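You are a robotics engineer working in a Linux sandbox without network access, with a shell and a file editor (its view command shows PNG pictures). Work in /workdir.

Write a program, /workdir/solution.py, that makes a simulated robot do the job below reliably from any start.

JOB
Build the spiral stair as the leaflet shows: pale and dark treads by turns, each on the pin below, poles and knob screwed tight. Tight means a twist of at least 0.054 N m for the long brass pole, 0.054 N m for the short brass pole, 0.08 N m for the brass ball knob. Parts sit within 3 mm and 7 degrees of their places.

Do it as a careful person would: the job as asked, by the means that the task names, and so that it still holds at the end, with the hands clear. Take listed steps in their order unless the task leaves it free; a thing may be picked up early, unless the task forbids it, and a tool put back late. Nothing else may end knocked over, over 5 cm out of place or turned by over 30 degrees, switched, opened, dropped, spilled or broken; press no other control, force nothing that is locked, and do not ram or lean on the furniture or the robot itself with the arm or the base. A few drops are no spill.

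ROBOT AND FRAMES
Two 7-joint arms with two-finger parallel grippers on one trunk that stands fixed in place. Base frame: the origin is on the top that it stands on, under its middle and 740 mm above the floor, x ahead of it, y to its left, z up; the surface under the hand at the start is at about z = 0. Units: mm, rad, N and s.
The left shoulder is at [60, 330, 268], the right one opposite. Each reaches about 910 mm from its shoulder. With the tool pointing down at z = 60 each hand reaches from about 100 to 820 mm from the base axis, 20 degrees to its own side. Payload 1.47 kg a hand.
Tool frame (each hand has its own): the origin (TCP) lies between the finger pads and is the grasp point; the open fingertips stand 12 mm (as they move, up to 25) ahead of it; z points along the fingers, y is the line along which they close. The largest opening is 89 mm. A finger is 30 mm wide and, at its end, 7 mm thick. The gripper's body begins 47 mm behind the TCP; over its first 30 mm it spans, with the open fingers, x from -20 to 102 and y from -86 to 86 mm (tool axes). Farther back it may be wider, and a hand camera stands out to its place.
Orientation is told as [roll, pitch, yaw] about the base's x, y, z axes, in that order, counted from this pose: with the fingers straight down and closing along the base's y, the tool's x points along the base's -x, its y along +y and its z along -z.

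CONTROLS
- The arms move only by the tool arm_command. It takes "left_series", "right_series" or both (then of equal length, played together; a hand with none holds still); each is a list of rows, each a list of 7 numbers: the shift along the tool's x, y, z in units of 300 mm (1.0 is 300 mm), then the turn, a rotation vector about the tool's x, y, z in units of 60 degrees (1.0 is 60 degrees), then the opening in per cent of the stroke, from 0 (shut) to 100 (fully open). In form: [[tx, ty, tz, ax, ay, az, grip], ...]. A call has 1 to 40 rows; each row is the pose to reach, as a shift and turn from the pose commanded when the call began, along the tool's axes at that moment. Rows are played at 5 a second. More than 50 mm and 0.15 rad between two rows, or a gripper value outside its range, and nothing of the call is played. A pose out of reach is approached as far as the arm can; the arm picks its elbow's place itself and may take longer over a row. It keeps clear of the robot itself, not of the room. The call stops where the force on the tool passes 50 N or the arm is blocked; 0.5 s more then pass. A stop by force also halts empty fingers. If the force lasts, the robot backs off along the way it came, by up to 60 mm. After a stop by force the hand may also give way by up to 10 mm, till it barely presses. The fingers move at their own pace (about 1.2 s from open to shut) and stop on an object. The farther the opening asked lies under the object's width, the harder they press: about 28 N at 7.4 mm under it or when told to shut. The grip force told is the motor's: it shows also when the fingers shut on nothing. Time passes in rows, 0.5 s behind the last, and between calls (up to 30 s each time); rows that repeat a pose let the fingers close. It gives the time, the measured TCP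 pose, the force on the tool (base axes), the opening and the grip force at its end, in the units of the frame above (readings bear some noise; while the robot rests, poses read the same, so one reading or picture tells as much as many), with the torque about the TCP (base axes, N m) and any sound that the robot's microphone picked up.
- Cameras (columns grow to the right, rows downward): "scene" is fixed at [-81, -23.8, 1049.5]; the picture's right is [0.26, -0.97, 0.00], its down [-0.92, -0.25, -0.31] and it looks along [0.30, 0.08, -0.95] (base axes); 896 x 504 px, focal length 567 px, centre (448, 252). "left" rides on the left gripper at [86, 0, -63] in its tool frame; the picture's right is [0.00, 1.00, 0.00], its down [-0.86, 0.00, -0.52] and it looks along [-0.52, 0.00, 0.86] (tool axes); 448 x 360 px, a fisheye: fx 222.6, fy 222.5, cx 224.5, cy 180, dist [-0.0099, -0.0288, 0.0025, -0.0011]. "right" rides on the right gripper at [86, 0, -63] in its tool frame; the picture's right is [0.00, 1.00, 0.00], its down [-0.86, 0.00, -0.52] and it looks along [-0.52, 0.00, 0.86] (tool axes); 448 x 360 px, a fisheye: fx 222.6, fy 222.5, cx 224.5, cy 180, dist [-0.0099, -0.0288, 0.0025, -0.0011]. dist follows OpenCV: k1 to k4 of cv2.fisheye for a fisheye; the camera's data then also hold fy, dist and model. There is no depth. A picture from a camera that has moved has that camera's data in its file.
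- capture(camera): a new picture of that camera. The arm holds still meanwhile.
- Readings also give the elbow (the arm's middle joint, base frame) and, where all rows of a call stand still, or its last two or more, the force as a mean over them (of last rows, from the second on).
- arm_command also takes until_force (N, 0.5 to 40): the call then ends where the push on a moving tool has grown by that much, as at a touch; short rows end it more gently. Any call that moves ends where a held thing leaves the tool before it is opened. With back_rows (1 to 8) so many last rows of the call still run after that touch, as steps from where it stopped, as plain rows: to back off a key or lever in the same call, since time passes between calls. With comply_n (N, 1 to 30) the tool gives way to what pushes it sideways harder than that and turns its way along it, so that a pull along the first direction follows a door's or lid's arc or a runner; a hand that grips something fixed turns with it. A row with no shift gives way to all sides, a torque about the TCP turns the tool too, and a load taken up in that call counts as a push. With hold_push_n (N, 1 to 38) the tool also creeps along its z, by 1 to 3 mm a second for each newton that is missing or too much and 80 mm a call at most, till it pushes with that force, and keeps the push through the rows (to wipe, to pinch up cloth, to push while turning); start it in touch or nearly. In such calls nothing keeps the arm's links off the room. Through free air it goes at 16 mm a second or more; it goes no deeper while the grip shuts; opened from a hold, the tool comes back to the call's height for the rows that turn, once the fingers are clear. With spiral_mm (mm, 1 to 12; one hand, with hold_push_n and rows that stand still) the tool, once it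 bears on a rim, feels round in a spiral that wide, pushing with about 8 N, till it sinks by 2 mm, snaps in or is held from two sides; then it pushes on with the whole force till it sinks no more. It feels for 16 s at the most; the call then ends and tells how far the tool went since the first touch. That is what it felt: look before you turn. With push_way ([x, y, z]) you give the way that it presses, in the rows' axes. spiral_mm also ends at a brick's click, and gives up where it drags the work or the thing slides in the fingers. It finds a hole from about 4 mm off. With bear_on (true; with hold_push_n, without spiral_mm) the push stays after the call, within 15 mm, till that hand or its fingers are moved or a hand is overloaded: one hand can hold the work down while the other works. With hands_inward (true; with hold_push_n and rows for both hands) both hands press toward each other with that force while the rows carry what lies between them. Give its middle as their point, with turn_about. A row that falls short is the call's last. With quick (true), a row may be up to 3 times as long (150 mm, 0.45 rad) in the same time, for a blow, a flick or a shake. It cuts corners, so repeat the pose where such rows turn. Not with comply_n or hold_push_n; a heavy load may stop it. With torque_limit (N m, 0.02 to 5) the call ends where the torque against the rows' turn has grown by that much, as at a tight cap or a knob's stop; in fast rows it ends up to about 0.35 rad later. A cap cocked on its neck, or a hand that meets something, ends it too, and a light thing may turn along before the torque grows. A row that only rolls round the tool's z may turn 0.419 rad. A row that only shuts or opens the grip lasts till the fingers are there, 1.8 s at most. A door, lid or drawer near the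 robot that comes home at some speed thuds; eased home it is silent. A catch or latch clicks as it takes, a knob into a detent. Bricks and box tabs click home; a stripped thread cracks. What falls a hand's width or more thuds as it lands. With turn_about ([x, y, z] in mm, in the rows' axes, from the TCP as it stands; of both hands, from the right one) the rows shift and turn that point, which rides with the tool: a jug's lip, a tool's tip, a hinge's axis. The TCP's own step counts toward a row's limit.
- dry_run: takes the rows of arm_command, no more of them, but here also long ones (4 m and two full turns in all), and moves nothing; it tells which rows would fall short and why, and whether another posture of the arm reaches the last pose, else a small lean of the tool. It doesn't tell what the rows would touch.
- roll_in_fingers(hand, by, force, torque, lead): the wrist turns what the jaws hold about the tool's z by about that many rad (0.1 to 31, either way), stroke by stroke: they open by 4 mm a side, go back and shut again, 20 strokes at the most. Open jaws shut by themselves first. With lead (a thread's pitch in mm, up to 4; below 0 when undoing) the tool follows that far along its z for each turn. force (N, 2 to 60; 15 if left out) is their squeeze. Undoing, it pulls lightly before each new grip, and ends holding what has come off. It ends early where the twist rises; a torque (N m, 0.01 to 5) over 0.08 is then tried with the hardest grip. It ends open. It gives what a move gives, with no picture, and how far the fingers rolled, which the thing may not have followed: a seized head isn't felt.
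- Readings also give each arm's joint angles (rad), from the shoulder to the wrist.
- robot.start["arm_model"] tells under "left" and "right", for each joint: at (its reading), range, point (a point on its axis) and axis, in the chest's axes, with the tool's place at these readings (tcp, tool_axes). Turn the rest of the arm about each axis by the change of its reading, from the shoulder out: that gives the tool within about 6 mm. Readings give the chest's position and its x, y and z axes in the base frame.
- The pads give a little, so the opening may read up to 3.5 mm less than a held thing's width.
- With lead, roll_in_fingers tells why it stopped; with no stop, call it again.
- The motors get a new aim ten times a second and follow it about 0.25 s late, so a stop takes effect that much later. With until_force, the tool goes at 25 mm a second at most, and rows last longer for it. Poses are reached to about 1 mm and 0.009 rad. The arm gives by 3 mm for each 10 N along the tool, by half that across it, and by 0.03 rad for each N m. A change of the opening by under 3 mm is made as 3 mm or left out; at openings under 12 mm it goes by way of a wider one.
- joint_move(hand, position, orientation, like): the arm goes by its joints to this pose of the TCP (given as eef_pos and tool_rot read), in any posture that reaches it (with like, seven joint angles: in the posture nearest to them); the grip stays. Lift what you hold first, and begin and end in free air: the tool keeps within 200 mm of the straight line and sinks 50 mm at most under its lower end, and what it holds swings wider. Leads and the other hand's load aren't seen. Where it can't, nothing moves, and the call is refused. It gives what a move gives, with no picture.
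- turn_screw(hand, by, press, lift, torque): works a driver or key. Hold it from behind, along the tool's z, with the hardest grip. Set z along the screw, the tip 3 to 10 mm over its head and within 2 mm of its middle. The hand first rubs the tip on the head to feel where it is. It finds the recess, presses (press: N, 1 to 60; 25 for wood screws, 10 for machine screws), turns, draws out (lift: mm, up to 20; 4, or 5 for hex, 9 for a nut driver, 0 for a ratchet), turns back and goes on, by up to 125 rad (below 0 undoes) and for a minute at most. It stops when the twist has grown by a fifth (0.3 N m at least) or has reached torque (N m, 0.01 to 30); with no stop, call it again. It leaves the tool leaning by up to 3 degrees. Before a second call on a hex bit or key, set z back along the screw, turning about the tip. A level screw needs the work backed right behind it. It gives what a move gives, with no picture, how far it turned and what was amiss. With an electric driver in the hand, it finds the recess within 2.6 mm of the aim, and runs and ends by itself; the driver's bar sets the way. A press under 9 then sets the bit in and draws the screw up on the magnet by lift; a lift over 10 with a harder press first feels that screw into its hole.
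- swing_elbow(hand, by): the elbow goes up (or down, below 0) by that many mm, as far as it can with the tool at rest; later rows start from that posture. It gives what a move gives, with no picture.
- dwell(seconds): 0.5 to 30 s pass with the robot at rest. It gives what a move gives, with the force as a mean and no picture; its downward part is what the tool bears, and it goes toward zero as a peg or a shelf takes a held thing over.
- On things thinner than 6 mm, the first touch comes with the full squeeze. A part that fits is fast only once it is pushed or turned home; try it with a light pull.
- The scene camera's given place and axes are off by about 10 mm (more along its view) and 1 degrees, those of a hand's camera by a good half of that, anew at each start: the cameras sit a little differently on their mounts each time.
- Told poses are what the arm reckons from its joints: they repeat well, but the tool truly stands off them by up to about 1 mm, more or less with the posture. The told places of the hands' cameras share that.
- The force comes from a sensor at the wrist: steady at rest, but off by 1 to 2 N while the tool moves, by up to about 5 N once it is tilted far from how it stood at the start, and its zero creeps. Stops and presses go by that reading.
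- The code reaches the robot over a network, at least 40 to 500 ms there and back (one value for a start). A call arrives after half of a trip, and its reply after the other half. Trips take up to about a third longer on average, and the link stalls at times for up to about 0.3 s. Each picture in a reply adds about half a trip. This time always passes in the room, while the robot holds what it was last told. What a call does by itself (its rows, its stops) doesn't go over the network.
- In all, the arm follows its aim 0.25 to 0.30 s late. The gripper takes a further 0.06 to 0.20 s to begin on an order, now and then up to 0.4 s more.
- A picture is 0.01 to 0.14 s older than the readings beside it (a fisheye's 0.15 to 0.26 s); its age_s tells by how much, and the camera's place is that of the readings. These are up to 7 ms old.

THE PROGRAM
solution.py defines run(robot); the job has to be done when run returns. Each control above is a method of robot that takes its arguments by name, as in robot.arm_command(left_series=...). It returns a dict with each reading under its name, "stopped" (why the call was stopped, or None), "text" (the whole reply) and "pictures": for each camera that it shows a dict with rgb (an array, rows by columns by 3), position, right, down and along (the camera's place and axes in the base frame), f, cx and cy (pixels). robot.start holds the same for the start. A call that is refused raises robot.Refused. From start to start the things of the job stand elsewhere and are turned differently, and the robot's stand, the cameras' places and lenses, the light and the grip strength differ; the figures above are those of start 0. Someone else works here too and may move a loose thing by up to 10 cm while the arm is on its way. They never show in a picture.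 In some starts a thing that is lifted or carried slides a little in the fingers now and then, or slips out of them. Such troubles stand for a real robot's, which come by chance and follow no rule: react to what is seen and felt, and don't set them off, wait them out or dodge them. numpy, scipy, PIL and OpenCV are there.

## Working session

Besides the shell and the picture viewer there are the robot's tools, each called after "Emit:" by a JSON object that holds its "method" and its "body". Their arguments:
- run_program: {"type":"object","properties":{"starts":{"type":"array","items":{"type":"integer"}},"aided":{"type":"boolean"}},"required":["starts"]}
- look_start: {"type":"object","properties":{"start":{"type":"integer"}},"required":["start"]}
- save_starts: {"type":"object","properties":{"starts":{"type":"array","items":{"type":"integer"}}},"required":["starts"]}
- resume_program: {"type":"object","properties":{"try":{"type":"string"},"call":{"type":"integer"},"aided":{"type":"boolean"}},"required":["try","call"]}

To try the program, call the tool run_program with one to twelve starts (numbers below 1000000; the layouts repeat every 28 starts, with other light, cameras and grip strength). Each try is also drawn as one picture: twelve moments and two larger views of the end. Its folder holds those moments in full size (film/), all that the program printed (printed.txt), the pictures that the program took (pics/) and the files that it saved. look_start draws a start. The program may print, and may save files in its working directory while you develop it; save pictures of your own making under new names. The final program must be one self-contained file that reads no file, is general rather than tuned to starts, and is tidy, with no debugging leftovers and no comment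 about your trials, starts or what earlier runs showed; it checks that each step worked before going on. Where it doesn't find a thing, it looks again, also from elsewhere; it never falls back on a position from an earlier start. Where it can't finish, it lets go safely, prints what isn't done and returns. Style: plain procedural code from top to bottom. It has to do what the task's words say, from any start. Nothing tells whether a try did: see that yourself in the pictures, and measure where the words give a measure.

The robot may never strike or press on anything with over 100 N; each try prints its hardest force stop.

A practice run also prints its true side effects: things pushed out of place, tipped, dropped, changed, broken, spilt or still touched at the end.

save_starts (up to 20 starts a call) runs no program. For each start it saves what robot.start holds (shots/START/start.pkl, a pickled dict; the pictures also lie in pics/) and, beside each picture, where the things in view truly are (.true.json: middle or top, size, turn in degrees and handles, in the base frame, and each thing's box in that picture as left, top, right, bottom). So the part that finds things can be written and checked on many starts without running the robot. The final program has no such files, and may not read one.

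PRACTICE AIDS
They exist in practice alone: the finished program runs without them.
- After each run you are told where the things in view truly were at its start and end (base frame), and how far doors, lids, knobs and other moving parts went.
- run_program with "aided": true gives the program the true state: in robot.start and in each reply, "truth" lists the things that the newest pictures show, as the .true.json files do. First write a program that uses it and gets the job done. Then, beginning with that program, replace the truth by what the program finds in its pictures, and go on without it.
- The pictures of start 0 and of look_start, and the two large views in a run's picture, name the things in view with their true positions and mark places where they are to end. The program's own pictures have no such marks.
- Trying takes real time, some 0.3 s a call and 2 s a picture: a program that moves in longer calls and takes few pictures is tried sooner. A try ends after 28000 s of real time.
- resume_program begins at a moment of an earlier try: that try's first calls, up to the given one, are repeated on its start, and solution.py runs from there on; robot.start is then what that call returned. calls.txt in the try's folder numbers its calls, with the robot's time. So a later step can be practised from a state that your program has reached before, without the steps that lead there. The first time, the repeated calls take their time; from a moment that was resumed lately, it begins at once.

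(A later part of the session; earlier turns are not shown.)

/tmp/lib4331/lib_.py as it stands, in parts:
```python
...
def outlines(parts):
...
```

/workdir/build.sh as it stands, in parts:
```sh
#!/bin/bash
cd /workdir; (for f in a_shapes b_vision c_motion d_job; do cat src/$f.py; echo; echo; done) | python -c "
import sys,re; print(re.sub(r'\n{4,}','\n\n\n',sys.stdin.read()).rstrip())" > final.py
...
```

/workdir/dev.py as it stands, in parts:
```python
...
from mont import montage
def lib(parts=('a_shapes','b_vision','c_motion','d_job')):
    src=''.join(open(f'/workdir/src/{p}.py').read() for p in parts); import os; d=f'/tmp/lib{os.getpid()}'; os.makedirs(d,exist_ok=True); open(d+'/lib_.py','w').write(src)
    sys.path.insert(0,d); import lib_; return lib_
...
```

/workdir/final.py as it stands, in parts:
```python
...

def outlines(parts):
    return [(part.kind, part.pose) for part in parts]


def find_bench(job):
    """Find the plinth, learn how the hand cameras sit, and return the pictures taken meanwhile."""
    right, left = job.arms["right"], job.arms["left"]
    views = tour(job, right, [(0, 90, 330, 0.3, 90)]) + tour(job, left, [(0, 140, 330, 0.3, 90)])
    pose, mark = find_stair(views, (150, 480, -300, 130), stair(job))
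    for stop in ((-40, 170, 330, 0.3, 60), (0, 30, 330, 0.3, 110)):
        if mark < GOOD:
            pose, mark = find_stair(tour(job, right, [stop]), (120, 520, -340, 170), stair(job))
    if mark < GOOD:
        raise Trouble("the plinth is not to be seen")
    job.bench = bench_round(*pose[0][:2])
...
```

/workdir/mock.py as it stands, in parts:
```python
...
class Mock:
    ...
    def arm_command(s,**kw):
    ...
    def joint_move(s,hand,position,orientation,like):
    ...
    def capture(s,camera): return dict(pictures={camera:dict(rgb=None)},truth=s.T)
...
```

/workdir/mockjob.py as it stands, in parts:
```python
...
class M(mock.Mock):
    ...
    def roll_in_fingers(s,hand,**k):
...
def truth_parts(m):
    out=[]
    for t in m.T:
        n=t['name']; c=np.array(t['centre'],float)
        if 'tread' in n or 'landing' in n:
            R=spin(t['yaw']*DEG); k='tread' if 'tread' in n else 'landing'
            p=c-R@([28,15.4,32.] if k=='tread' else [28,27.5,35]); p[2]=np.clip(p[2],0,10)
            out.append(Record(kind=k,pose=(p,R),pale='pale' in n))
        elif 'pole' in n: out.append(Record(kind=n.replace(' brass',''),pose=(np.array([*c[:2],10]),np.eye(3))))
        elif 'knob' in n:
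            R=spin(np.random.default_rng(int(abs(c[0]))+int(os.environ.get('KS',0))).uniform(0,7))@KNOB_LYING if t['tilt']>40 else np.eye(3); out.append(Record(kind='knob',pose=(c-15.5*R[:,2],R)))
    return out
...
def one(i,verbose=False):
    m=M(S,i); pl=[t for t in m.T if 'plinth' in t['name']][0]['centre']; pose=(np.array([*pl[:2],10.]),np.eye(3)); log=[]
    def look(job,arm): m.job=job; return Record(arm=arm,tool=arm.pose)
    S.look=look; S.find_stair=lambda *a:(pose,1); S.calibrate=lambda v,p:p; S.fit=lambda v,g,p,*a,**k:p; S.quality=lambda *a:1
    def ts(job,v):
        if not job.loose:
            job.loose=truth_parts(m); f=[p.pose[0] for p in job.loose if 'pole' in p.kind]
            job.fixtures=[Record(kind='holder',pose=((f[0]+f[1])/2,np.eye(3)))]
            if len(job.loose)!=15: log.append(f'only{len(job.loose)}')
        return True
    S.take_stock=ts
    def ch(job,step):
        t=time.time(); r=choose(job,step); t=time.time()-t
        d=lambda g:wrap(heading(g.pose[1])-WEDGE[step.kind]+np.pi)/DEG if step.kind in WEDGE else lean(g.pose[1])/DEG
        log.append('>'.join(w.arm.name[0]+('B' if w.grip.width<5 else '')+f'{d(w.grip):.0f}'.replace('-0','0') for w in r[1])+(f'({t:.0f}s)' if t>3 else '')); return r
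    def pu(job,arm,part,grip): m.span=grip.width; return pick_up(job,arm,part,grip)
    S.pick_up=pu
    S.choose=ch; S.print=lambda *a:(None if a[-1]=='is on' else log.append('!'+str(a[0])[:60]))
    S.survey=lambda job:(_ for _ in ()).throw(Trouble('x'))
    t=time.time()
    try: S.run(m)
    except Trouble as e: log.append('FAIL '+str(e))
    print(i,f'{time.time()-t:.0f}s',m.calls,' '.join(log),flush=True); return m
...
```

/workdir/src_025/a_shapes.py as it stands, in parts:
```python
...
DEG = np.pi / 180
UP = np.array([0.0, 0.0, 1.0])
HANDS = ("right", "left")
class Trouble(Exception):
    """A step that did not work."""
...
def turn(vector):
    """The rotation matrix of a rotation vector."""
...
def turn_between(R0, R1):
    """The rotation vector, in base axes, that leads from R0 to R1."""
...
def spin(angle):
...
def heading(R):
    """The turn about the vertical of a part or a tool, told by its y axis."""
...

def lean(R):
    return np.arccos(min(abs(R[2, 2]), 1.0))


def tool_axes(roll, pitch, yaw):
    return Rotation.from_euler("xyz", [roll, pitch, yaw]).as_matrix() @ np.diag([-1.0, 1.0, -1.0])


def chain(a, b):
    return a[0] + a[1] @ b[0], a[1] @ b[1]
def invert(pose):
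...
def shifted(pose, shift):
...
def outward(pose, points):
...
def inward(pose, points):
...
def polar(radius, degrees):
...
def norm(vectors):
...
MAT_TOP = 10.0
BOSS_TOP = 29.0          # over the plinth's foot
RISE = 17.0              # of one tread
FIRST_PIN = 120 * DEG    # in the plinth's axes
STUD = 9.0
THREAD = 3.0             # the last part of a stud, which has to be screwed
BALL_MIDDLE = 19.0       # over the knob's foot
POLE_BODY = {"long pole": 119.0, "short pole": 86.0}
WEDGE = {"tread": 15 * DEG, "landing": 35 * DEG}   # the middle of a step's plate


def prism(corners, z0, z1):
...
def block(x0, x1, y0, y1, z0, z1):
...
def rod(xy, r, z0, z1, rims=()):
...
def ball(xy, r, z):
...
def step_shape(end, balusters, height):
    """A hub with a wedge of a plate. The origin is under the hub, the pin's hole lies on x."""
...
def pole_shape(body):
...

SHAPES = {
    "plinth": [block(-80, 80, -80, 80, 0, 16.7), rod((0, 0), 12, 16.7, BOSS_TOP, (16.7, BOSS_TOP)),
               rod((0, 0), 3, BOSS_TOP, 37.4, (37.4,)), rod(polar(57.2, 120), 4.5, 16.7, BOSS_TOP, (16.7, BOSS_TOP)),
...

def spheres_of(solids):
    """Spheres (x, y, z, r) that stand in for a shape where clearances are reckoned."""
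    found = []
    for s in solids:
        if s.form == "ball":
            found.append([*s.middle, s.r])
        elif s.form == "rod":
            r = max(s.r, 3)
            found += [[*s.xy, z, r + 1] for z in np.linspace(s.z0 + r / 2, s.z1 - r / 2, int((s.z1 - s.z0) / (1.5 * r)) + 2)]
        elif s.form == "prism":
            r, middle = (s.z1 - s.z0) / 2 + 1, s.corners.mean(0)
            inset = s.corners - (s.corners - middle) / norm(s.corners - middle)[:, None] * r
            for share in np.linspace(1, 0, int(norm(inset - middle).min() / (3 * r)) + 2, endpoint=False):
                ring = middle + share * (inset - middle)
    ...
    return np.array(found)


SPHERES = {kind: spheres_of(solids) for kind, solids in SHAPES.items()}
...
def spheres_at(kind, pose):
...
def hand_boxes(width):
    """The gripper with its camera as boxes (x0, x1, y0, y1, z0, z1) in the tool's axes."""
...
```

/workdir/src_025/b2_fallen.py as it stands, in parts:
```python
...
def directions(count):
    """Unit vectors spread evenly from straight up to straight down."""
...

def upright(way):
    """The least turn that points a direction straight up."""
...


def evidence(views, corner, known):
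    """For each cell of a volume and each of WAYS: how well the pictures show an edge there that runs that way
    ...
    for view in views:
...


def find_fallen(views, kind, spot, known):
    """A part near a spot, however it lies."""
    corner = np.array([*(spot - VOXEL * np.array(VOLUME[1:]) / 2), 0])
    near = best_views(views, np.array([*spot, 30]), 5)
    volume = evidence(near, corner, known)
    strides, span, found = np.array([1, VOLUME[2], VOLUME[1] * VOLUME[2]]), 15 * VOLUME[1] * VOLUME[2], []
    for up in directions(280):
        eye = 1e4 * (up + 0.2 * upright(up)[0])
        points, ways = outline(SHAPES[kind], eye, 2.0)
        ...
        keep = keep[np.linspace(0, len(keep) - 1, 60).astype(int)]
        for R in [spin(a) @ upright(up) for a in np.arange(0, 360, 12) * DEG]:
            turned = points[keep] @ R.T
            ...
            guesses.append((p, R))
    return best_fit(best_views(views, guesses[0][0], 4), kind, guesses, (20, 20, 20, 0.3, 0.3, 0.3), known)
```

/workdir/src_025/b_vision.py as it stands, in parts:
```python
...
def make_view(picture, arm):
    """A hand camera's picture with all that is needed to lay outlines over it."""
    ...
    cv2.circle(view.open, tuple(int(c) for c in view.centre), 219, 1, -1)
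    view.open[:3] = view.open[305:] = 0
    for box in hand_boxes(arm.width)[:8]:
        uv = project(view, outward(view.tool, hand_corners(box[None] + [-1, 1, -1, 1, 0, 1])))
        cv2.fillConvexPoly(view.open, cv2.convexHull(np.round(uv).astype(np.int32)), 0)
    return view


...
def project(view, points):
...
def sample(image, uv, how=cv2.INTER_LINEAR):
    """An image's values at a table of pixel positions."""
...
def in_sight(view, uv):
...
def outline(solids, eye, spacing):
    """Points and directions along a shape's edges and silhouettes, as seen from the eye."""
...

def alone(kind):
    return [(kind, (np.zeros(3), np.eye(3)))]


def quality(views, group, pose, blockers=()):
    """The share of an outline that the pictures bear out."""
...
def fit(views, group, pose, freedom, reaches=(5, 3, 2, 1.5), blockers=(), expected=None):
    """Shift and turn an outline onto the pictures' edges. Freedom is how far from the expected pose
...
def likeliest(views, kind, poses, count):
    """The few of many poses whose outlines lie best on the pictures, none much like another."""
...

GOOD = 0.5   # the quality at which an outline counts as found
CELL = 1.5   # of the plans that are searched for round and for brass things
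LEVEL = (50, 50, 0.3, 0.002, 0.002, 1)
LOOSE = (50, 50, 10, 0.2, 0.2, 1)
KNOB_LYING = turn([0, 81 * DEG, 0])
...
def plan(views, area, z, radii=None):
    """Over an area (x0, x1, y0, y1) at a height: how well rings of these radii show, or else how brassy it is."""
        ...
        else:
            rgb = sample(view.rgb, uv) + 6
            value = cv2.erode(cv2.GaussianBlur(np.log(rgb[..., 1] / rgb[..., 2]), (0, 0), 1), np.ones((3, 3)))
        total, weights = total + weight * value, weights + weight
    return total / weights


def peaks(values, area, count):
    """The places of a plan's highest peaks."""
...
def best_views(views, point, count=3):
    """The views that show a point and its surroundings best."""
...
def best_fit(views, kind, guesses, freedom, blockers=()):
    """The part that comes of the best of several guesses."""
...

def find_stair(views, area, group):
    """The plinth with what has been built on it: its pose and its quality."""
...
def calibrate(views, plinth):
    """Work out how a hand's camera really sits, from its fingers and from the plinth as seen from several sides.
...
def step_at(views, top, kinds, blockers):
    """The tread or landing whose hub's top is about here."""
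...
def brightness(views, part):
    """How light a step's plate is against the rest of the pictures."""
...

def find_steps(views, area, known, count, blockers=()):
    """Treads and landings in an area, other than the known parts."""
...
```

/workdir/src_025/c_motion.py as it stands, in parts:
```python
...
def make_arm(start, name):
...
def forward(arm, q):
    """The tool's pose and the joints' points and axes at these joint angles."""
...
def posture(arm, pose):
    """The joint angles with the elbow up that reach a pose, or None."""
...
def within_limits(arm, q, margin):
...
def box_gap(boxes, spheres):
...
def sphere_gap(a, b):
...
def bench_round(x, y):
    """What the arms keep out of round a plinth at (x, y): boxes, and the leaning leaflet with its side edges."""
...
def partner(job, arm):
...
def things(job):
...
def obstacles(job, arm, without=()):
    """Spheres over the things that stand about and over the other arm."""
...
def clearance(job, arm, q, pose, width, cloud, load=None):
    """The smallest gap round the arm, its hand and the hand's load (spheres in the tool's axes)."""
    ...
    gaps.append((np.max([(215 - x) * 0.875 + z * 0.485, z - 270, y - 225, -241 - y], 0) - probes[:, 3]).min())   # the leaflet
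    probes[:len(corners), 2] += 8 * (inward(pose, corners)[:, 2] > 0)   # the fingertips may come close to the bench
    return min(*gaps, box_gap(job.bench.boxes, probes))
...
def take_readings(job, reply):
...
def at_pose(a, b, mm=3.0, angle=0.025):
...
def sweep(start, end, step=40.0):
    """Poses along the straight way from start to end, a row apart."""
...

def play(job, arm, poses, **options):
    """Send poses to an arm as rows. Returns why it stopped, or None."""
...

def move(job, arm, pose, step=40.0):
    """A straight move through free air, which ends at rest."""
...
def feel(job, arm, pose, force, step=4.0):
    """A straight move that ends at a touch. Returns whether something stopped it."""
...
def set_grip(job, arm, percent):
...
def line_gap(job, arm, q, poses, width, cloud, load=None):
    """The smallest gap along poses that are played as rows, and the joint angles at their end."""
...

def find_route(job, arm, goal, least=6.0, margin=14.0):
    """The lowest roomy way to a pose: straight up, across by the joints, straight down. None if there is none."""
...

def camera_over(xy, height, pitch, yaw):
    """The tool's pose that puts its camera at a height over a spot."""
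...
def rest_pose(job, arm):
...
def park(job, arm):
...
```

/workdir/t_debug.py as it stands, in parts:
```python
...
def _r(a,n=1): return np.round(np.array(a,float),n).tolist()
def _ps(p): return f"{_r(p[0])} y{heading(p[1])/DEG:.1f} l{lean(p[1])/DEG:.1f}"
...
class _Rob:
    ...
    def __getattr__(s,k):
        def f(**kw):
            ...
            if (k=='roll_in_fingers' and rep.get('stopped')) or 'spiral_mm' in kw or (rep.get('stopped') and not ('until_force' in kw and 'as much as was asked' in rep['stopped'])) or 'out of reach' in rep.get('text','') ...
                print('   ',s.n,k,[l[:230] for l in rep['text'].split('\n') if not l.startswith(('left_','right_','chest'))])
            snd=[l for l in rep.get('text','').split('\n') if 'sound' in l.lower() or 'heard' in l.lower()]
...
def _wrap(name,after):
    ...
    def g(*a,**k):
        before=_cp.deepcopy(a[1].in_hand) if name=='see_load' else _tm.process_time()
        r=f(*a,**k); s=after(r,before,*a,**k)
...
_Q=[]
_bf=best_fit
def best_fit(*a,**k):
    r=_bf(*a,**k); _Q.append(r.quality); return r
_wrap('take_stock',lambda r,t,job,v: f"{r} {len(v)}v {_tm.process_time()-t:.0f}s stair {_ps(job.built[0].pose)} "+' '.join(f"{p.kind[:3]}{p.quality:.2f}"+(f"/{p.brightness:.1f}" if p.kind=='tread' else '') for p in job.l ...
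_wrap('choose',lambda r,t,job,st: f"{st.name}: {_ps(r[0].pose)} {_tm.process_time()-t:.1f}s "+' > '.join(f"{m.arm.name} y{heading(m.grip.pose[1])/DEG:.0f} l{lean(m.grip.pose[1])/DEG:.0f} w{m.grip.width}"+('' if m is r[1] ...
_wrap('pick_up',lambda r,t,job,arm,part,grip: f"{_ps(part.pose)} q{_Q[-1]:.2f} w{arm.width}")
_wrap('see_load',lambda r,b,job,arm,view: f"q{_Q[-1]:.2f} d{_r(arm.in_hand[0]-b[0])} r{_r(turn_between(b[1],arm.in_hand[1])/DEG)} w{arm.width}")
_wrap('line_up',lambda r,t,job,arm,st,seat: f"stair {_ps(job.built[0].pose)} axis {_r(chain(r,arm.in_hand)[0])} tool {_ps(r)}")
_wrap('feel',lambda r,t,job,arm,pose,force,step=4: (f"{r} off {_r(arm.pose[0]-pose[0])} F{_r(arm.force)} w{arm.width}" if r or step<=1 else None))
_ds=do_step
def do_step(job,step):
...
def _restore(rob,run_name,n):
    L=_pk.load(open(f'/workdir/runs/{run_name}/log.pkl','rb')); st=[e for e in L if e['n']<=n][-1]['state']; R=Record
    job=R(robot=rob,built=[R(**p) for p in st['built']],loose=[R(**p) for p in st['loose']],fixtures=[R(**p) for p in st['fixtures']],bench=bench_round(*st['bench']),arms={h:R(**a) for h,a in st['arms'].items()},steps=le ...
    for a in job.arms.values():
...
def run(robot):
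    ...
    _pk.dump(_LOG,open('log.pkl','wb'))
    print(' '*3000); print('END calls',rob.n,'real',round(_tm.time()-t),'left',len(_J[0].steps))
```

```bash
cd /workdir && python - <<'E'
import re
def sub(p,a,b,cnt=1):
    s=open(p).read(); assert a in s,(p,a[:60]); open(p,'w').write(s.replace(a,b) if cnt==0 else s.replace(a,b,cnt))
def between(p,a,b,new):
    s=open(p).read(); i=s.index(a); j=s.index(b,i) if b else len(s); open(p,'w').write(s[:i]+new+s[j:])
A,B,F,C='src/a_shapes.py','src/b_vision.py','src/b2_fallen.py','src/c_motion.py'
sub(A,'''def lean(R):
    return np.arccos(min(abs(R[2, 2]), 1.0))
''','''def lean(R):
    """How far a part is from upright."""
    return np.arccos(np.clip(R[2, 2], -1, 1))


def upright(way):
    """The least turn that points a direction straight up."""
    return Rotation.align_vectors([UP], [way])[0].as_matrix()
''')
sub(A,'''BOSS_TOP = 29.0          # over the plinth's foot
''','''SLAB_TOP = 16.7          # over the plinth's foot
BOSS_TOP = 29.0
''')
sub(A,'''STUD = 9.0
THREAD = 3.0             # the last part of a stud, which has to be screwed
''','''STUD = 9.0
''')
sub(A,'16.7, BOSS','SLAB_TOP, BOSS',0); sub(A,'0, 16.7)','0, SLAB_TOP)')
sub(A,'''   # the middle of a step's plate
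''','''   # the middle of a step's plate
DROOP = turn([*polar(2.3 * DEG, 130), 0])          # of a step that hangs on the pole
''')
between(A,'''SHAPES = {''','''def spheres_of''','''BOSS = [rod((0, 0), 12, SLAB_TOP, BOSS_TOP, (SLAB_TOP, BOSS_TOP)), rod((0, 0), 3, BOSS_TOP, 37.4, (37.4,))]
SHAPES = {
    "boss": BOSS,
    "plinth": [block(-80, 80, -80, 80, 0, SLAB_TOP), *BOSS, rod(polar(57.2, 120), 4.5, SLAB_TOP, BOSS_TOP, (SLAB_TOP, BOSS_TOP)),
               rod(polar(57.2, 120), 2, BOSS_TOP, 34.5)],
    "tread": step_shape(38.8, [10.5], 62.6) + [rod(polar(57.2, 30), 4.5, 6, RISE, (RISE,)), rod(polar(57.2, 30), 2, RISE, 22.5)],
    "landing": step_shape(78.8, [10.5, 31.5, 52.5, 73.5], 69),
    "long pole": pole_shape(POLE_BODY["long pole"]),
    "short pole": pole_shape(POLE_BODY["short pole"]),
    "knob": [rod((0, 0), 9, 0, 11, (0,)), ball((0, 0), 12, BALL_MIDDLE)],
    "holder": [block(-40, 40, -11, 11, 0, 18)],
}


''')
# ---- vision
sub(B,'''def alone(kind):''','''def lowest(kind, R):
    """How far over its origin a part's lowest point lies when it is turned like this."""
    return (outline(SHAPES[kind], 1e4 * R[0], 2.0)[0] @ R[2]).min()


def alone(kind):''')
sub(B,'''GOOD = 0.5   # the quality at which an outline counts as found
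CELL = 1.5   # of the plans that are searched for round and for brass things
''','''GOOD = 0.56   # the quality at which an outline counts as found
CELL = 1.5    # of the plans that are searched for round and for brass things
FLOORS = np.array([0, MAT_TOP, MAT_TOP + SLAB_TOP])   # what things stand on: bench, mat, plinth
''')
sub(B,'''            rgb = sample(view.rgb, uv) + 6
            value = cv2.erode(cv2.GaussianBlur(np.log(rgb[..., 1] / rgb[..., 2]), (0, 0), 1), np.ones((3, 3)))
''','''            value = cv2.erode(cv2.GaussianBlur(sample(view.brass, uv), (0, 0), 1), np.ones((3, 3)))
''')
sub(B,'''    view.open[:3] = view.open[305:] = 0
''','''    view.open[:3] = view.open[305:] = 0
    view.brass = np.log((rgb[..., 1] + 6) / (rgb[..., 2] + 6))
    view.brass -= np.median(view.brass[view.open > 0])
''')
between(B,'def find_steps(',None,'''def find_steps(views, area, built, count):
    """What looks like an upright tread or landing in an area, the likeliest first."""
    layers = {z: plan(views, area, z, [6.4, 12]) for z in RISE + np.array([0, MAT_TOP / 2, MAT_TOP])}
    found = []
    for xy in peaks(np.max(list(layers.values()), 0), area, count):
        cell = int(round((xy[1] - area[2]) / CELL)), int(round((xy[0] - area[0]) / CELL))
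        top = np.array([*xy, max(layers, key=lambda z: layers[z][cell])])
        if all(norm(xy - part.pose[0][:2]) > 20 for part in built + [part for part in found if part.quality > GOOD]):
            found += filter(None, [step_at(views, top, ("tread", "landing"), outlines(built))])
    return apart(sorted(found, key=lambda part: -part.quality))


def knob_at(views, spot, blockers=()):
    """The knob, standing or lying, that is about here."""
    floor = FLOORS[abs(FLOORS + 12 - spot[2]).argmin()]
    turns = [np.eye(3)] + [spin(a) @ KNOB_LYING for a in np.arange(0, 360, 20) * DEG]
    guesses = [(np.array([*(spot - along * R[:, 2])[:2], floor - lowest("knob", R)]), R) for R in turns for along in (12, BALL_MIDDLE)]
    return best_fit(views, "knob", guesses, (8, 8, 0.1, 0.002, 0.002, 0.3), blockers)


def find_knob(views, area, known, blockers):
    found = []
    for z in FLOORS[:2] + 12:
        for xy in peaks(plan(views, area, z) + plan(views, area, z, [12]), area, 5):
            spot = np.array([*xy, z])
            near = best_views(views, spot)
            if near and all(sphere_gap(spheres_at(part.kind, part.pose), np.array([[*spot, 0]])) > 3 for part in known):
                found.append(knob_at(near, spot, blockers))
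    return max(found, key=lambda part: part.quality, default=None)


def is_brass(views, pole):
    """Whether there is brass all along a supposed pole."""
    axis = outward(pole.pose, np.linspace(25, POLE_BODY[pole.kind] - 5, 10)[:, None] * UP)
    votes = []
    for view in best_views(views, axis[5], 4):
        uv = project(view, axis)
        seen = in_sight(view, uv)
        votes.append(seen * np.where(sample(cv2.dilate(cv2.blur(view.brass, (3, 3)), np.ones((3, 3))), uv[None])[0] > 0.55, 1, -1))
    return bool(votes) and (np.sum(votes, 0) >= 0).mean() > 0.85


def find_pole(views, area, kind, known, blockers):
    """A pole that stands upright."""
    found = []
    for xy in peaks(np.min([plan(views, area, z) for z in (45, 65, 85)], 0), area, 10):
        near = best_views(views, np.array([*xy, 80]), 4)
        if near and all(norm(xy - part.pose[0][:2]) > 11 for part in known):
            guesses = [(np.array([*(xy + shift), MAT_TOP]), np.eye(3)) for shift in ((0, 0), (4, 0), (-4, 0), (0, 4), (0, -4))]
            foot = best_fit(near, kind, guesses, (8, 8, 1, 0.005, 0.005, 0.001), blockers).pose[0]
            guesses = [(np.array([*foot[:2], z]), np.eye(3)) for z in (*FLOORS, MAT_TOP + 6)]
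            found.append(best_fit(near, kind, guesses, (8, 8, 1, 0.005, 0.005, 0.001), blockers))
    return max((pole for pole in found if pole.quality > 0.35 and is_brass(views, pole)), key=lambda pole: pole.quality, default=None)
''')
sub(B,'''def find_stair(''','''def outlines(parts):
    return [(part.kind, part.pose) for part in parts]


def middle_of(part):
    return outward(part.pose, SPHERES[part.kind][:, :3].mean(0))


def apart(parts):
    """These parts, without those that lie where an earlier one does."""
    return [part for i, part in enumerate(parts) if all(norm(middle_of(part) - middle_of(other)) > 10 for other in parts[:i])]


def find_stair(''')
between(F,'def upright(','def evidence','')
sub(F,'''def find_fallen(views, kind, spot, known):
    """A part near a spot, however it lies."""''','''def squared_up(pose):
    """The same pose of a round part, with its x axis pointing as far down as it can."""
    axis = pose[1][:, 2]
    return pose[0], spin(np.arctan2(axis[1], axis[0])) @ turn([0, lean(pose[1]), 0])


def find_fallen(views, kind, spot, known):
    """A part within 100 mm of a spot, however it lies, or None."""''')
sub(F,'''    near = best_views(views, np.array([*spot, 30]), 5)
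    volume = evidence(near, corner, known)
''','''    volume = evidence(best_views(views, np.array([*spot, 30]), 5), corner, known)
''')
sub(F,'''    for up in directions(280):
''','''    for up in directions(280) if kind in WEDGE else [turn([0, -a * DEG, 0])[:, 2] for a in range(0 if kind == "knob" else 54, 121, 6)]:
''')
sub(F,'''for a in np.arange(0, 360, 12) * DEG]''','''for a in np.arange(0, 360, 12 if kind in WEDGE else 5) * DEG]''')
sub(F,'''    return best_fit(best_views(views, guesses[0][0], 4), kind, guesses, (20, 20, 20, 0.3, 0.3, 0.3), known)
''','''    parts = [best_fit(best_views(views, guess[0], 4), kind, [guess], (20, 20, 20, 0.3, 0.3, 0.3), known) for guess in guesses]
    part = max((part for part in parts if part.quality > GOOD and (kind not in POLE_BODY or is_brass(views, part))),
               key=lambda part: part.quality, default=None)
    if part and kind == "knob":
        part = knob_at(best_views(views, part.pose[0], 4), outward(part.pose, BALL_MIDDLE * UP), known)
    if part and kind in POLE_BODY:
        part.pose = squared_up(part.pose)
    return part
''')
# ---- motion
between(C,'def play(','def move(','''def after_moving(job, arm, reply):
    take_readings(job, reply)
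    arm.parked = False
    if arm.held and "left the tool" in (reply["stopped"] or ""):
        arm.aim = arm.pose
        raise Trouble(f"the {release(arm).kind} slipped out of the fingers")
    return reply


def release(arm):
    """Note that the hand no longer holds its part, and where that was."""
    part, arm.held = arm.held, None
    part.pose = chain(arm.pose, arm.in_hand)
    return part


def play(job, arm, poses, **options):
    """Send poses to an arm as rows. Returns why it stopped, or None."""
    while poses:
        batch, poses = poses[:40], poses[40:]
        rows = [[*(inward(arm.aim, p) / 300), *(turn_between(arm.aim[1], R) @ arm.aim[1] / (60 * DEG)), arm.grip] for p, R in batch]
        reply = after_moving(job, arm, job.robot.arm_command(**{arm.name + "_series": np.array(rows).tolist()}, **options))
        if reply["stopped"] or not at_pose(arm.pose, batch[-1], 5.0, 0.04):
            arm.aim = arm.pose
            return reply["stopped"] or "it fell short"
        arm.aim = batch[-1]
    return None


''')
between(C,'def find_route(','def camera_over','''def crowding(job, arm, stops, width, cloud, load, least, margin, worst):
    """How much a way through these joint angles comes within a margin of things; endless if that is worse than
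    the worst, or where less than the least gap is left."""
    total = 0.0
    for a, b in zip(stops, stops[1:]):
        done, length = 0.0, abs(b - a).max()
        while done < length:
            q = a + (b - a) * done / length
            gap = clearance(job, arm, q, forward(arm, q)[0], width, cloud, load) if within_limits(arm, q, 0.05) else -np.inf
            stride = np.clip(gap / 400, 0.015, 0.08)
            done, total = done + stride, total + stride * max(margin - gap, 0) ** 2
            if gap < least or total >= worst:
                return np.inf
    return total


def find_route(job, arm, goal, least=5.0, margin=0.0):
    """The lowest way to a pose that keeps a margin, or else the roomiest: straight up, across by the joints,
    straight down. None if there is none."""
    cloud, width = obstacles(job, arm), max(arm.width, arm.grip * 0.89)
    load = None if arm.held is None else spheres_at(arm.held.kind, arm.in_hand)
    q_goal = posture(arm, goal)
    if not within_limits(arm, q_goal, 0.08):
        return None
    at_start, at_goal = (clearance(job, arm, q, pose, width, cloud, load) - 3 for q, pose in ((arm.q, arm.aim), (q_goal, goal)))
    best, worst = None, np.inf
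    for height in [goal[0][2]] + [h for h in range(120, 481, 40) if h > goal[0][2] + 10]:
        top, over = (shifted(pose, max(height - pose[0][2], 0) * UP) for pose in (arm.aim, goal))
        rising, q_top = line_gap(job, arm, arm.q, sweep(arm.aim, top, 25), width, cloud, load)
        q_over = posture(arm, over)
        if rising < min(at_start, 3) or not within_limits(arm, q_over, 0.08):
            continue
        if line_gap(job, arm, q_over, sweep(over, goal, 25), width, cloud, load)[0] < np.clip(at_goal, 1, 3):
            continue
        for via in ([], [(q_top + q_over) / 2 + [0, -0.35, 0, 0.25, 0, 0, 0]]):
            stops = [q_top] + via + [q_over]
            cost = crowding(job, arm, stops, width, cloud, load, min(least, at_start) if margin else least, margin, 0.8 * worst)
            if cost == 0:
                return top, stops, over
            if cost < worst:
                best, worst = (top, stops, over), cost
    return best


def travel(job, arm, goal, detour=True):
    """Bring a hand, with what it holds, to a pose in free air; by way of its resting place if need be."""
    route = find_route(job, arm, goal, 2.0, 15.0)
    if route is None and detour:
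        travel(job, arm, rest_pose(job, arm), False)
        return travel(job, arm, goal, False)
    if route is None:
        raise Trouble(f"no clear way for the {arm.name} arm")
    top, stops, over = route
    if not at_pose(arm.aim, top):
        move(job, arm, top)
    hops = [q for a, b in zip(stops, stops[1:]) for q in np.linspace(a, b, int(abs(b - a).max() / 1.3) + 2)[1:]]
    for q, pose in zip(hops, [forward(arm, q)[0] for q in hops[:-1]] + [over]):
        angles = Rotation.from_matrix(pose[1] @ tool_axes(0, 0, 0).T).as_euler("xyz")
        try:
            reply = job.robot.joint_move(hand=arm.name, position=pose[0].tolist(), orientation=angles.tolist(), like=q.tolist())
        except job.robot.Refused as refusal:
            raise Trouble(f"the {arm.name} arm cannot go there: {refusal}")
        after_moving(job, arm, reply)
        arm.aim = pose if at_pose(arm.pose, pose) else arm.pose
        if reply["stopped"]:
            raise Trouble(f"the {arm.name} arm stopped: {reply['stopped']}")
    move(job, arm, goal)


''')
sub(C,"+= 8 * (inward","+= 4 * (inward")
E
sed -i 's/a_shapes b_vision c_motion d_job/a_shapes b_vision b2_fallen c_motion d_job/' build.sh; sed -i "s/('a_shapes','b_vision','c_motion','d_job')/('a_shapes','b_vision','b2_fallen','c_motion','d_job')/" dev.py
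cat > src/d_job.py <<'E'
# ---------------------------------------------------------------- taking stock

# Where the cameras look from: ahead of the plinth, out to the arm's own side, height, pitch, turn in degrees.
PLINTH_TOUR = [(-70, 0, 230, 0.1, 20), (80, 20, 250, 0.2, 180)]
CLOSE_TOUR = [(-70, 0, 240, 0.1, 60), (30, 70, 240, 0.3, 100), (30, -70, 240, 0.3, 100)]
WIDE_TOUR = {"left": [(0, -40, 300, 0.4, 100), (-20, 220, 310, 0.2, 60), (60, 330, 310, 0.3, 120)],
             "right": [(20, -30, 320, 0.3, 80), (20, 160, 310, 0.3, 100), (0, 310, 310, 0.3, 90)]}


def look(job, arm):
    return make_view(job.robot.capture(camera=arm.name)["pictures"][arm.name], arm)


def tour(job, arm, stops):
    """Pictures from these stops, or from higher up where something is in the way."""
    views = []
    if arm.grip < 100:
        set_grip(job, arm, 100)
    for ahead, out, height, pitch, degrees in stops:
        for more in (0, 40, 80, 120, 160):
            pose = camera_over(job.bench.middle + [ahead, -arm.side * out], height + more, pitch, -arm.side * degrees * DEG)
            if find_route(job, arm, pose, 12):
                travel(job, arm, pose)
                views.append(look(job, arm))
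                break
    return views


def stair(job):
    return [(part.kind, part.place) for part in job.built]


def set_stair(job, pose):
    for part in job.built:
        part.pose = chain((np.array([*pose[0][:2], MAT_TOP]), spin(heading(pose[1]))), part.place)


def seats(job, step):
    """The poses in which a part can go on the stair; a round one can go on at any turn."""
    p, R = chain(job.built[0].pose, step.place)
    return [(p, R)] if step.kind in WEDGE else [(p, spin(a)) for a in np.arange(0, 360, 30) * DEG]


def tip_height(job):
    """How high the topmost stud's tip stands."""
    return MAT_TOP + BOSS_TOP + STUD + sum(POLE_BODY.get(part.kind, 0) for part in job.built)


def on_pole(job, pose):
    return norm(pose[0][:2] - job.built[0].pose[0][:2]) < 5


def find_bench(job):
    """Find the plinth, learn how the hand cameras sit, and return the pictures taken meanwhile."""
    right, left = job.arms["right"], job.arms["left"]
    views = tour(job, right, [(0, 90, 330, 0.3, 90)]) + tour(job, left, [(0, 140, 330, 0.3, 90)])
    pose, mark = find_stair(views, (150, 480, -300, 130), alone("plinth"))
    for stop in ((-40, 170, 330, 0.3, 60), (0, 30, 330, 0.3, 110)):
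        if mark < 0.5:
            park(job, left)
            pose, mark = find_stair(tour(job, right, [stop]), (120, 520, -340, 170), alone("plinth"))
    if mark < 0.5:
        raise Trouble("the plinth is not to be seen")
    job.bench, job.built = bench_round(*pose[0][:2]), [Record(kind="plinth", place=(np.zeros(3), np.eye(3)))]
    set_stair(job, pose)
    for arm in (left, right):
        park(job, partner(job, arm))
        views += tour(job, arm, WIDE_TOUR[arm.name][::-1] + PLINTH_TOUR)
        set_stair(job, calibrate([view for view in views if view.arm is arm], job.built[0].pose))
    return views


def follow_stair(job, views):
    """Find the stair again, where it was or anywhere near. Returns whether it was found."""
    x, y, _ = job.built[0].pose[0]
    near = best_views(views, job.built[0].pose[0])
    poses = [fit(near, stair(job), (job.built[0].pose[0], spin(a) @ job.built[0].pose[1]), LEVEL) for a in (0, 4 * DEG, -4 * DEG)]
    pose, mark = max(((pose, quality(near, stair(job), pose)) for pose in poses), key=lambda entry: entry[1])
    if mark < 0.4:
        pose, mark = max((pose, mark), find_stair(views, (x - 160, x + 160, y - 200, y + 200), stair(job)), key=lambda entry: entry[1])
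    if mark > 0.3:
        set_stair(job, pose)
    return mark > 0.3


def left_on_pole(job, views, kind):
    """A step that hangs on the pole at whatever height and turn, or None."""
    seat = chain(job.built[0].pose, job.steps[0].place)[0]
    near = best_views(views, seat + 30 * UP, 4)
    guesses = [(seat + z * UP, spin(a) @ DROOP) for z in np.arange(0, tip_height(job) - seat[2], 3) for a in np.arange(0, 360, 4) * DEG]
    part = near and best_fit(near, kind, likeliest(near, kind, guesses, 5), (1, 1, 5, 0.05, 0.05, 0.3), outlines(job.built))
    return part if part and part.quality > GOOD and on_pole(job, part.pose) and part.pose[0][2] > seat[2] - 5 else None


def missing(job):
    """The kinds of the parts that are still needed and have not been found."""
    kinds = [step.kind for step in job.steps]
    for part in job.loose:
        kinds.remove(part.kind)
    return kinds


def tell_colours(job, views, before):
    """Treads that have not moved keep their colour; of the others the lightest are the pale ones."""
    treads, unknown = [part for part in job.loose if part.kind == "tread"], []
    for part in treads:
        same = [old for old in before if old.kind == "tread" and old.seen and at_pose(old.pose, part.pose, 8, 0.2)]
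        part.pale, part.seen = bool(same) and same[0].pale, True
        unknown += [] if same else [(brightness(views, part), part)]
    lacking = sum(step.pale for step in job.steps) - sum(part.pale for part in treads)
    for rank, (light, part) in enumerate(sorted(unknown, key=lambda entry: -entry[0])):
        part.seen = "tread" not in missing(job)
        part.pale = rank < lacking if part.seen else light > 1.15


def take_stock(job, views, spots=()):
    """Find the stair and the parts that are still to go on it; fallen ones are looked for round the spots.
    Returns whether all were found."""
    if not follow_stair(job, views):
        return False
    x, y = job.bench.middle
    area, before, doubtful = (x - 230, x + 260, y - 470, y + 470), job.loose, []
    job.loose = []
    for part in find_steps(views, area, job.built, len(job.steps) + 10) if len(job.steps) > 1 else ():
        (job.loose if part.quality > GOOD and part.kind in missing(job) else doubtful).append(part)
    for kind in set(missing(job)) & {"long pole"}, set(missing(job)) & {"short pole"}:
        poles = [part for part in things(job) if part.kind in POLE_BODY]
        job.loose += filter(None, [kind and find_pole(views, area, kind.pop(), job.built + poles, outlines(job.built))])
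    feet = [part.pose[0] for part in job.loose if part.kind in POLE_BODY]
    if len(feet) == 2 and abs(norm(feet[0] - feet[1]) - 56) < 4:
        job.fixtures = [Record(kind="holder", pose=((feet[0] + feet[1]) / 2, spin(np.arctan2(*(feet[0] - feet[1])[1::-1]))))]
    knob = find_knob(views, area, things(job), outlines(job.built))
    job.loose += [knob] if knob and knob.quality > GOOD else []
    if job.steps[0].kind in WEDGE and job.steps[0].kind in missing(job):
        job.loose += filter(None, [left_on_pole(job, views, job.steps[0].kind)])
    hints = [middle_of(part)[:2] for part in doubtful[:2] + [knob] if part and part.quality > 0.42 and part.kind in missing(job)]
    for spot in [*spots[:1], *hints, *spots[1:]]:
        for kind in missing(job)[:3]:
            job.loose = apart(job.loose + list(filter(None, [find_fallen(views, kind, spot, outlines(things(job)))])))
    tell_colours(job, views, before)
    return not missing(job)


def survey(job, part=None):
    """Look closely where a part was last and over the whole mat, and again from elsewhere while any is missing."""
    views, spots = [], []
    if part:
        spots = [middle_of(part)[:2]]
        ahead, left = spots[0] - job.bench.middle
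        arm = job.arms[HANDS[int(left > 0)]]
        park(job, partner(job, arm))
        views += tour(job, arm, np.array(CLOSE_TOUR) + [ahead, abs(left), 50 * (part.kind in POLE_BODY), 0, 0])
    for ahead, out, degrees in ((0, 0, 0), (-50, 45, -30), (45, -45, 30)):
        for arm in sorted(job.arms.values(), key=lambda arm: arm.parked):
            park(job, partner(job, arm))
            views += tour(job, arm, np.array(WIDE_TOUR[arm.name]) + [ahead, out, 0, 0, degrees])
        everywhere = [job.bench.middle + [x, y] for y in (0, 190, -190, 380, -380) for x in (110, -90)]
        if take_stock(job, views, spots + everywhere * (ahead != 0)):
            return


# ---------------------------------------------------------------- ways to hold a part

OPENING = 45   # per cent, round a part
HOVER = 75.0


def grip_of(spot, between, R, width, mark=0.0, mounts=False, back=0.0):
    """A way to hold a part, with a spot of it at a point between the fingers: the tool's pose in the part's axes, the
    width it takes, a mark against it, whether the part can go on the stair like that, and how far the hand has to
    come and go along its fingers."""
    return Record(pose=(spot - R @ between, R), width=width, mark=mark, mounts=mounts, back=back)


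def slant(pitch, yaw):
    return tool_axes(0, pitch * DEG, yaw * DEG)


def clear_of_rest(kind, grip, way):
    """Whether an open hand that comes from this way misses what stands up on a step, other than what it grips."""
    rest = SPHERES[kind][SPHERES[kind][:, 2] > 7]
    rest = rest[norm(rest[:, :2] - outward(grip.pose, 22 * UP)[:2]) > 8]
    return all(box_gap(hand_boxes(OPENING * 0.89), np.c_[inward(shifted(grip.pose, far * way), rest[:, :3]), rest[:, 3]]) > 1
               for far in range(0, 60, 10))


def step_grips(kind):
    """A step is mounted by its hub, with the hand leaning back so that the pole passes between palm and camera.
    To be shifted it may be taken from any side, a tread also by its baluster."""
    behind, baluster = WEDGE[kind] / DEG - 180, np.array([*polar(63.2, 10.5), 28])
    mounting = [grip_of(9.5 * UP, [4, 0, 25], slant(26, behind + aside), 24, abs(aside) / 6, True) for aside in range(-45, 46, 15)]
    shifting = [grip_of(height * UP, [x, 0, 25], slant(pitch, behind + aside), 24, pitch / 10)
                for height, x, pitch in ((8.5, 0, 0), (10.5, -4, 22), (11.5, -4, 40)) for aside in range(0, 360, 20)]
    if kind == "tread":
        shifting += [grip_of(baluster, [4, 0, 25], slant(pitch, yaw), 2.5, 12) for pitch in (26, 40) for yaw in range(0, 360, 20)]
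    return mounting + [grip for grip in shifting if clear_of_rest(kind, grip, UP)]


def step_pinches(kind):
    """A step that has fallen over is pinched by the faces of its plate or of its hub."""
    middle, half = WEDGE[kind] / DEG, WEDGE[kind] / DEG - 1.2   # its sides run this far to the left and right
    edges = [(np.add(polar(along, middle + side * half), polar(2, middle + side * (half + 90))), middle + side * (half + 90), 6)
             for side in (1, -1) for along in (34, 58)]
    edges += [((0, 0), middle + aside, RISE) for aside in (135, 180, 225)]
    pinches = []
    for xy, outside, width in edges:
        for aside in (0, 25, -25, 50, -50):
            z = np.array([*polar(-1, outside + aside), 0])
            pinches += [grip_of(np.array([*xy, width / 2]), [0, 0, 25 if width < RISE else 20], np.array([np.cross(y, z), y, z]).T,
                                width, abs(aside) / 10, back=25) for y in (UP, -UP)]
    return [grip for grip in pinches if clear_of_rest(kind, grip, -grip.pose[1][:, 2])]


def lying_grips(spot, between, rest, width, mark):
    """Grips across a round part that lies like this."""
    grips = [grip_of(rest @ spot, between, slant(pitch, yaw), width, mark + 10 * abs(np.sin(yaw * DEG)))
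             for pitch in (0, 30) for yaw in range(0, 360, 30 if width > 20 else 180)]
    for grip in grips:
        grip.pose = chain((np.zeros(3), rest.T), grip.pose)
    return grips


def knob_grips():
    """Along its axis to screw it on, slanting to stand it up, and from any side to shift it as it stands or lies."""
    ball_middle, turns = BALL_MIDDLE * UP, range(0, 360, 30)
    return ([grip_of(ball_middle, [0, 0, 15], slant(0, yaw), 24, 0, True) for yaw in turns]
            + [grip_of(ball_middle, [0, 0, 18], slant(pitch, 180), 24, abs(pitch - 53) / 3) for pitch in (48, 53, 58)]
            + [grip_of(ball_middle, [0, 0, 18], slant(30, yaw), 24, 10) for yaw in turns]
            + lying_grips(16 * UP, [0, 0, 19], KNOB_LYING, 24, 10))


def pole_grips(body):
    """Along its axis to screw it on, slanting to stand it up, and across to shift it as it lies."""
    middle = (body / 2 + 8) * UP
    return ([grip_of((body - 9) * UP, [0, 0, 0], slant(0, yaw), 12, 0, True) for yaw in range(0, 360, 30)]
            + [grip_of(middle, [-4, 0, 24], slant(-pitch, 0), 12, abs(pitch - 45) / 3) for pitch in (35, 45, 55)]
            + [grip_of(middle, [4, 0, 23], slant(59, 180), 12, 5)]
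            + lying_grips(middle, [0, 0, 22], turn([0, 90 * DEG, 0]), 12, 10))


GRIPS = {"tread": step_grips("tread"), "landing": step_grips("landing"), "knob": knob_grips(),
         **{kind: pole_grips(body) for kind, body in POLE_BODY.items()}}
PINCHES = {kind: step_pinches(kind) for kind in WEDGE}


# ---------------------------------------------------------------- planning a step

def drawn_back(tool, grip):
    return shifted(tool, -grip.back * tool[1][:, 2])


def hover(job, pose):
    """How far a part has to be lifted from a pose to be clear."""
    return max(HOVER, (tip_height(job) + 15 - pose[0][2]) * on_pole(job, pose))


def room(job, arm, tool, grip, rise, cloud):
    """The smallest gap round an open hand that comes down on a pose."""
    near = drawn_back(tool, grip)
    over = shifted(near, rise * UP)
    q = posture(arm, over) if tool[1][2, 2] < -0.5 else None
    if not within_limits(arm, q, 0.15):
        return -np.inf
    return line_gap(job, arm, q, sweep(over, near, 30) + [tool] * bool(grip.back), OPENING * 0.89, cloud)[0]


def imagine(job, arm, tool, part=None, grip=None):
    """The job and the arm as they would be with this hand at a pose, holding a part, and the other at rest."""
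    arms = {name: Record(**vars(real)) for name, real in job.arms.items()}
    for ghost in arms.values():
        ghost.aim = tool if ghost.name == arm.name else rest_pose(job, ghost)
        ghost.q, ghost.width, ghost.grip = posture(ghost, ghost.aim), OPENING * 0.89, OPENING
    arms[arm.name].held, arms[arm.name].in_hand = part, grip and invert(grip.pose)
    return Record(**{**vars(job), "arms": arms}), arms[arm.name]


def clouds_for(job, arm, part):
    """The obstacles for a hand that works on a part: all, and those other than the stair's poles."""
    resting = imagine(job, arm, rest_pose(job, arm), part)
    return obstacles(*resting), obstacles(*resting, [other for other in job.built if other.kind in POLE_BODY])


def holds_at(job, part, pose, grips):
    """The holds that have room to take a part from a pose, the best first."""
    found, rise = [], hover(job, pose)
    for arm in job.arms.values():
        clouds = clouds_for(job, arm, part)
        for grip in grips:
            tool = chain(pose, grip.pose)
            gap = room(job, arm, tool, grip, rise, clouds[int(on_pole(job, pose))])
            if gap > 4 and (grip.mounts or not on_pole(job, pose)):
                mark = grip.mark + 20 * sum(arm is other and at_pose(tool, tried, 10, 0.4) for other, tried in job.failed)
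                found.append(Record(arm=arm, grip=grip, over=shifted(drawn_back(tool, grip), rise * UP), clouds=clouds,
                                    merit=min(gap, 12) - mark - norm(tool[0] - arm.points[0]) / 60))
    return sorted(found, key=lambda hold: -hold.merit)


def beside_stair(job, kind, seat, tool):
    """The tool's pose that holds a part clear over the stair and so far aside that the camera sees the stud."""
    tops = np.vstack([spheres_at(part.kind, part.pose) for part in job.built])
    clear = max(tip_height(job) + 10, (tops[:, 2] + tops[:, 3]).max() + 6 if kind in WEDGE else 0)
    toward_camera = tool[1][:, 0] * [1, 1, 0] / norm(tool[1][:2, 0])
    return shifted(tool, toward_camera * (42 if kind in WEDGE else -22) + (clear - seat[0][2]) * UP)


def first_that_fits(job, part, holds, goals, on_stair=False):
    """The first hold with room and a clear way to bring a part to one of these poses, as a move."""
    for hold in holds:
        arm, grip = hold.arm, hold.grip
        for goal in goals:
            tool = chain(goal, grip.pose)
            over = beside_stair(job, part.kind, goal, tool) if on_stair else shifted(tool, HOVER * UP)
            if (arm.side * (tool[0][1] - job.bench.middle[1]) < 200
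                    and room(job, arm, tool, grip, over[0][2] - tool[0][2] + 15, hold.clouds[on_stair]) > 5
                    and find_route(*imagine(job, arm, hold.over, part, grip), over)):
                if not find_route(*imagine(job, arm, rest_pose(job, arm)), hold.over):
                    break
                if find_route(*imagine(job, arm, over), rest_pose(job, arm)):
                    return Record(arm=arm, grip=grip, goal=goal, on_stair=on_stair)
    return None


def places_for(job, part, turns):
    """Poses, turned like these about the vertical, in which a part touches the mat where that is freest."""
    cloud = np.vstack([spheres_at(other.kind, other.pose) for other in things(job) if other is not part])
    spots = np.array([[*(job.bench.middle + [x, y]), MAT_TOP] for x in range(-40, 111, 15) for y in range(-330, 331, 15)])
    merits = np.minimum((cdist(spots[:, :2], cloud[:, :2]) - cloud[:, 3]).min(1), 110) - norm(spots - part.pose[0]) / 25
    middle, poses = SPHERES[part.kind][:, :3].mean(0), []
    for _ in range(5):
        spot = spots[merits.argmax()]
        merits[norm(spots - spot) < 70] = -np.inf
        for R in [spin(a) @ R for R in turns for a in np.arange(0, 360, 45) * DEG]:
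            poses.append((spot - [*(R @ middle)[:2], lowest(part.kind, R)], R))
    return [pose for pose in poses if sphere_gap(spheres_at(part.kind, pose), cloud) > 8]


def has_fallen(part):
    return part.kind in WEDGE and lean(part.pose[1]) > 40 * DEG


def resting_places(job, part):
    """Where a part can be put down: upright or, a round one, lying. A fallen step is let go on an edge,
    so tilted that it settles upright."""
    if has_fallen(part):
        way = turn_between(part.pose[1], upright(part.pose[1][:, 2]) @ part.pose[1])
        return [pose for tilt in (40, 55) for pose in places_for(job, part, [turn(way * (1 - tilt * DEG / norm(way))) @ part.pose[1]])]
    lying = [] if part.kind in WEDGE else [KNOB_LYING if part.kind == "knob" else turn([0, 90 * DEG, 0])]
    return places_for(job, part, [np.eye(3)]) + (places_for(job, part, lying) if lying else [])


def moves_by_way_of(job, step, part, pose, places, stops):
    """Moves that bring a part from a pose on to the stair, putting it down at so many of these places between."""
    if not stops:
        grips = [grip for grip in GRIPS[part.kind] if grip.mounts and (part.kind in WEDGE or lean(pose[1]) < 0.3)]
        last = first_that_fits(job, part, holds_at(job, part, pose, grips), seats(job, step), True)
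        return last and [last]
    holds = holds_at(job, part, pose, GRIPS[part.kind])[:20]
    for place in places:
        first = first_that_fits(job, part, holds, [place])
        rest = first and moves_by_way_of(job, step, part, place, places, stops - 1)
        if rest:
            return [first] + rest
    return None


def choose(job, step):
    """The part to take for a step, and the fewest moves that get it on to the stair or, if it has fallen, upright.
    One that has fallen or lies on something else comes first."""
    parts = [part for part in job.loose if part.kind == step.kind and (step.kind != "tread" or part.pale == step.pale)]
    parts.sort(key=lambda part: norm(part.pose[0] - job.built[0].pose[0]))
    astray = [part for part in parts if has_fallen(part) or middle_of(part)[2] > SPHERES[part.kind][:, 2].mean() + MAT_TOP + 5]
    for group in (astray, [part for part in parts if all(part is not other for other in astray)]):
        for stops in range(3):
            for part in group:
                if not has_fallen(part):
                    moves = moves_by_way_of(job, step, part, part.pose, resting_places(job, part) if stops else [], stops)
                else:
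                    holds = [] if stops else holds_at(job, part, part.pose, PINCHES[part.kind])
                    moves = list(filter(None, [first_that_fits(job, part, holds, resting_places(job, part))]))
                if moves:
                    return part, moves
    raise Trouble("no hand has room to take it" if parts else "it is not to be seen")


# ---------------------------------------------------------------- taking and putting down

def check_hold(arm):
    if arm.held is None or abs(arm.width - arm.holding.width) > max(0.22 * arm.holding.width, 1.6):
        if arm.held:
            release(arm)
        raise Trouble("it is not in the fingers")


def height_over(arm, tool):
    return arm.pose[0][2] - tool[0][2]


def rise(job, arm, by):
    move(job, arm, shifted(arm.aim, by * UP), 20)


def see_again(job, part, view):
    """Measure a part from close by, just before it is taken."""
    blockers = outlines(other for other in things(job) if other is not part)
    if part.kind == "knob":
        ball_middle = outward(part.pose, BALL_MIDDLE * UP)
        seen = best_fit([view], "knob", [part.pose], (8, 8, 0.1, 0.002, 0.002, 0.3), blockers)
        other = knob_at([view], ball_middle, blockers)
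        seen = other if other.quality > seen.quality + 0.05 else seen
        if seen.pose[1][:, 2] @ part.pose[1][:, 2] < 0.9:
            raise Trouble("it lies another way than it seemed")
    else:
        guesses = [shifted(part.pose, [dx, dy, 0]) for dx, dy in ((0, 0), (3, 0), (-3, 0), (0, 3), (0, -3))]
        freedom = (8, 8, 1, 0.03, 0.03, 0.1) if part.kind in WEDGE else (8, 8, 0.3, 0.002, 0.002, 0.1 if lean(part.pose[1]) > 0.3 else 1e-4)
        seen = best_fit([view], part.kind, guesses, freedom, blockers)
    if seen.quality < (0.35 if part.kind in POLE_BODY or has_fallen(part) else 0.45):
        raise Trouble("it is no longer where it was")
    part.pose = seen.pose


def pick_up(job, arm, part, grip):
    park(job, partner(job, arm))
    arm.grip, lift = OPENING, hover(job, part.pose)
    travel(job, arm, shifted(drawn_back(chain(part.pose, grip.pose), grip), lift * UP))
    see_again(job, part, look(job, arm))
    tool = chain(part.pose, grip.pose)
    near = drawn_back(tool, grip)
    move(job, arm, shifted(near, (lift - 5) * UP))
    if (feel(job, arm, shifted(near, 8 * UP), 6) or grip.back and feel(job, arm, near, 5, 2.0) or feel(job, arm, tool, 5, 1.5)):
        if norm(arm.pose[0] - tool[0]) > 4:
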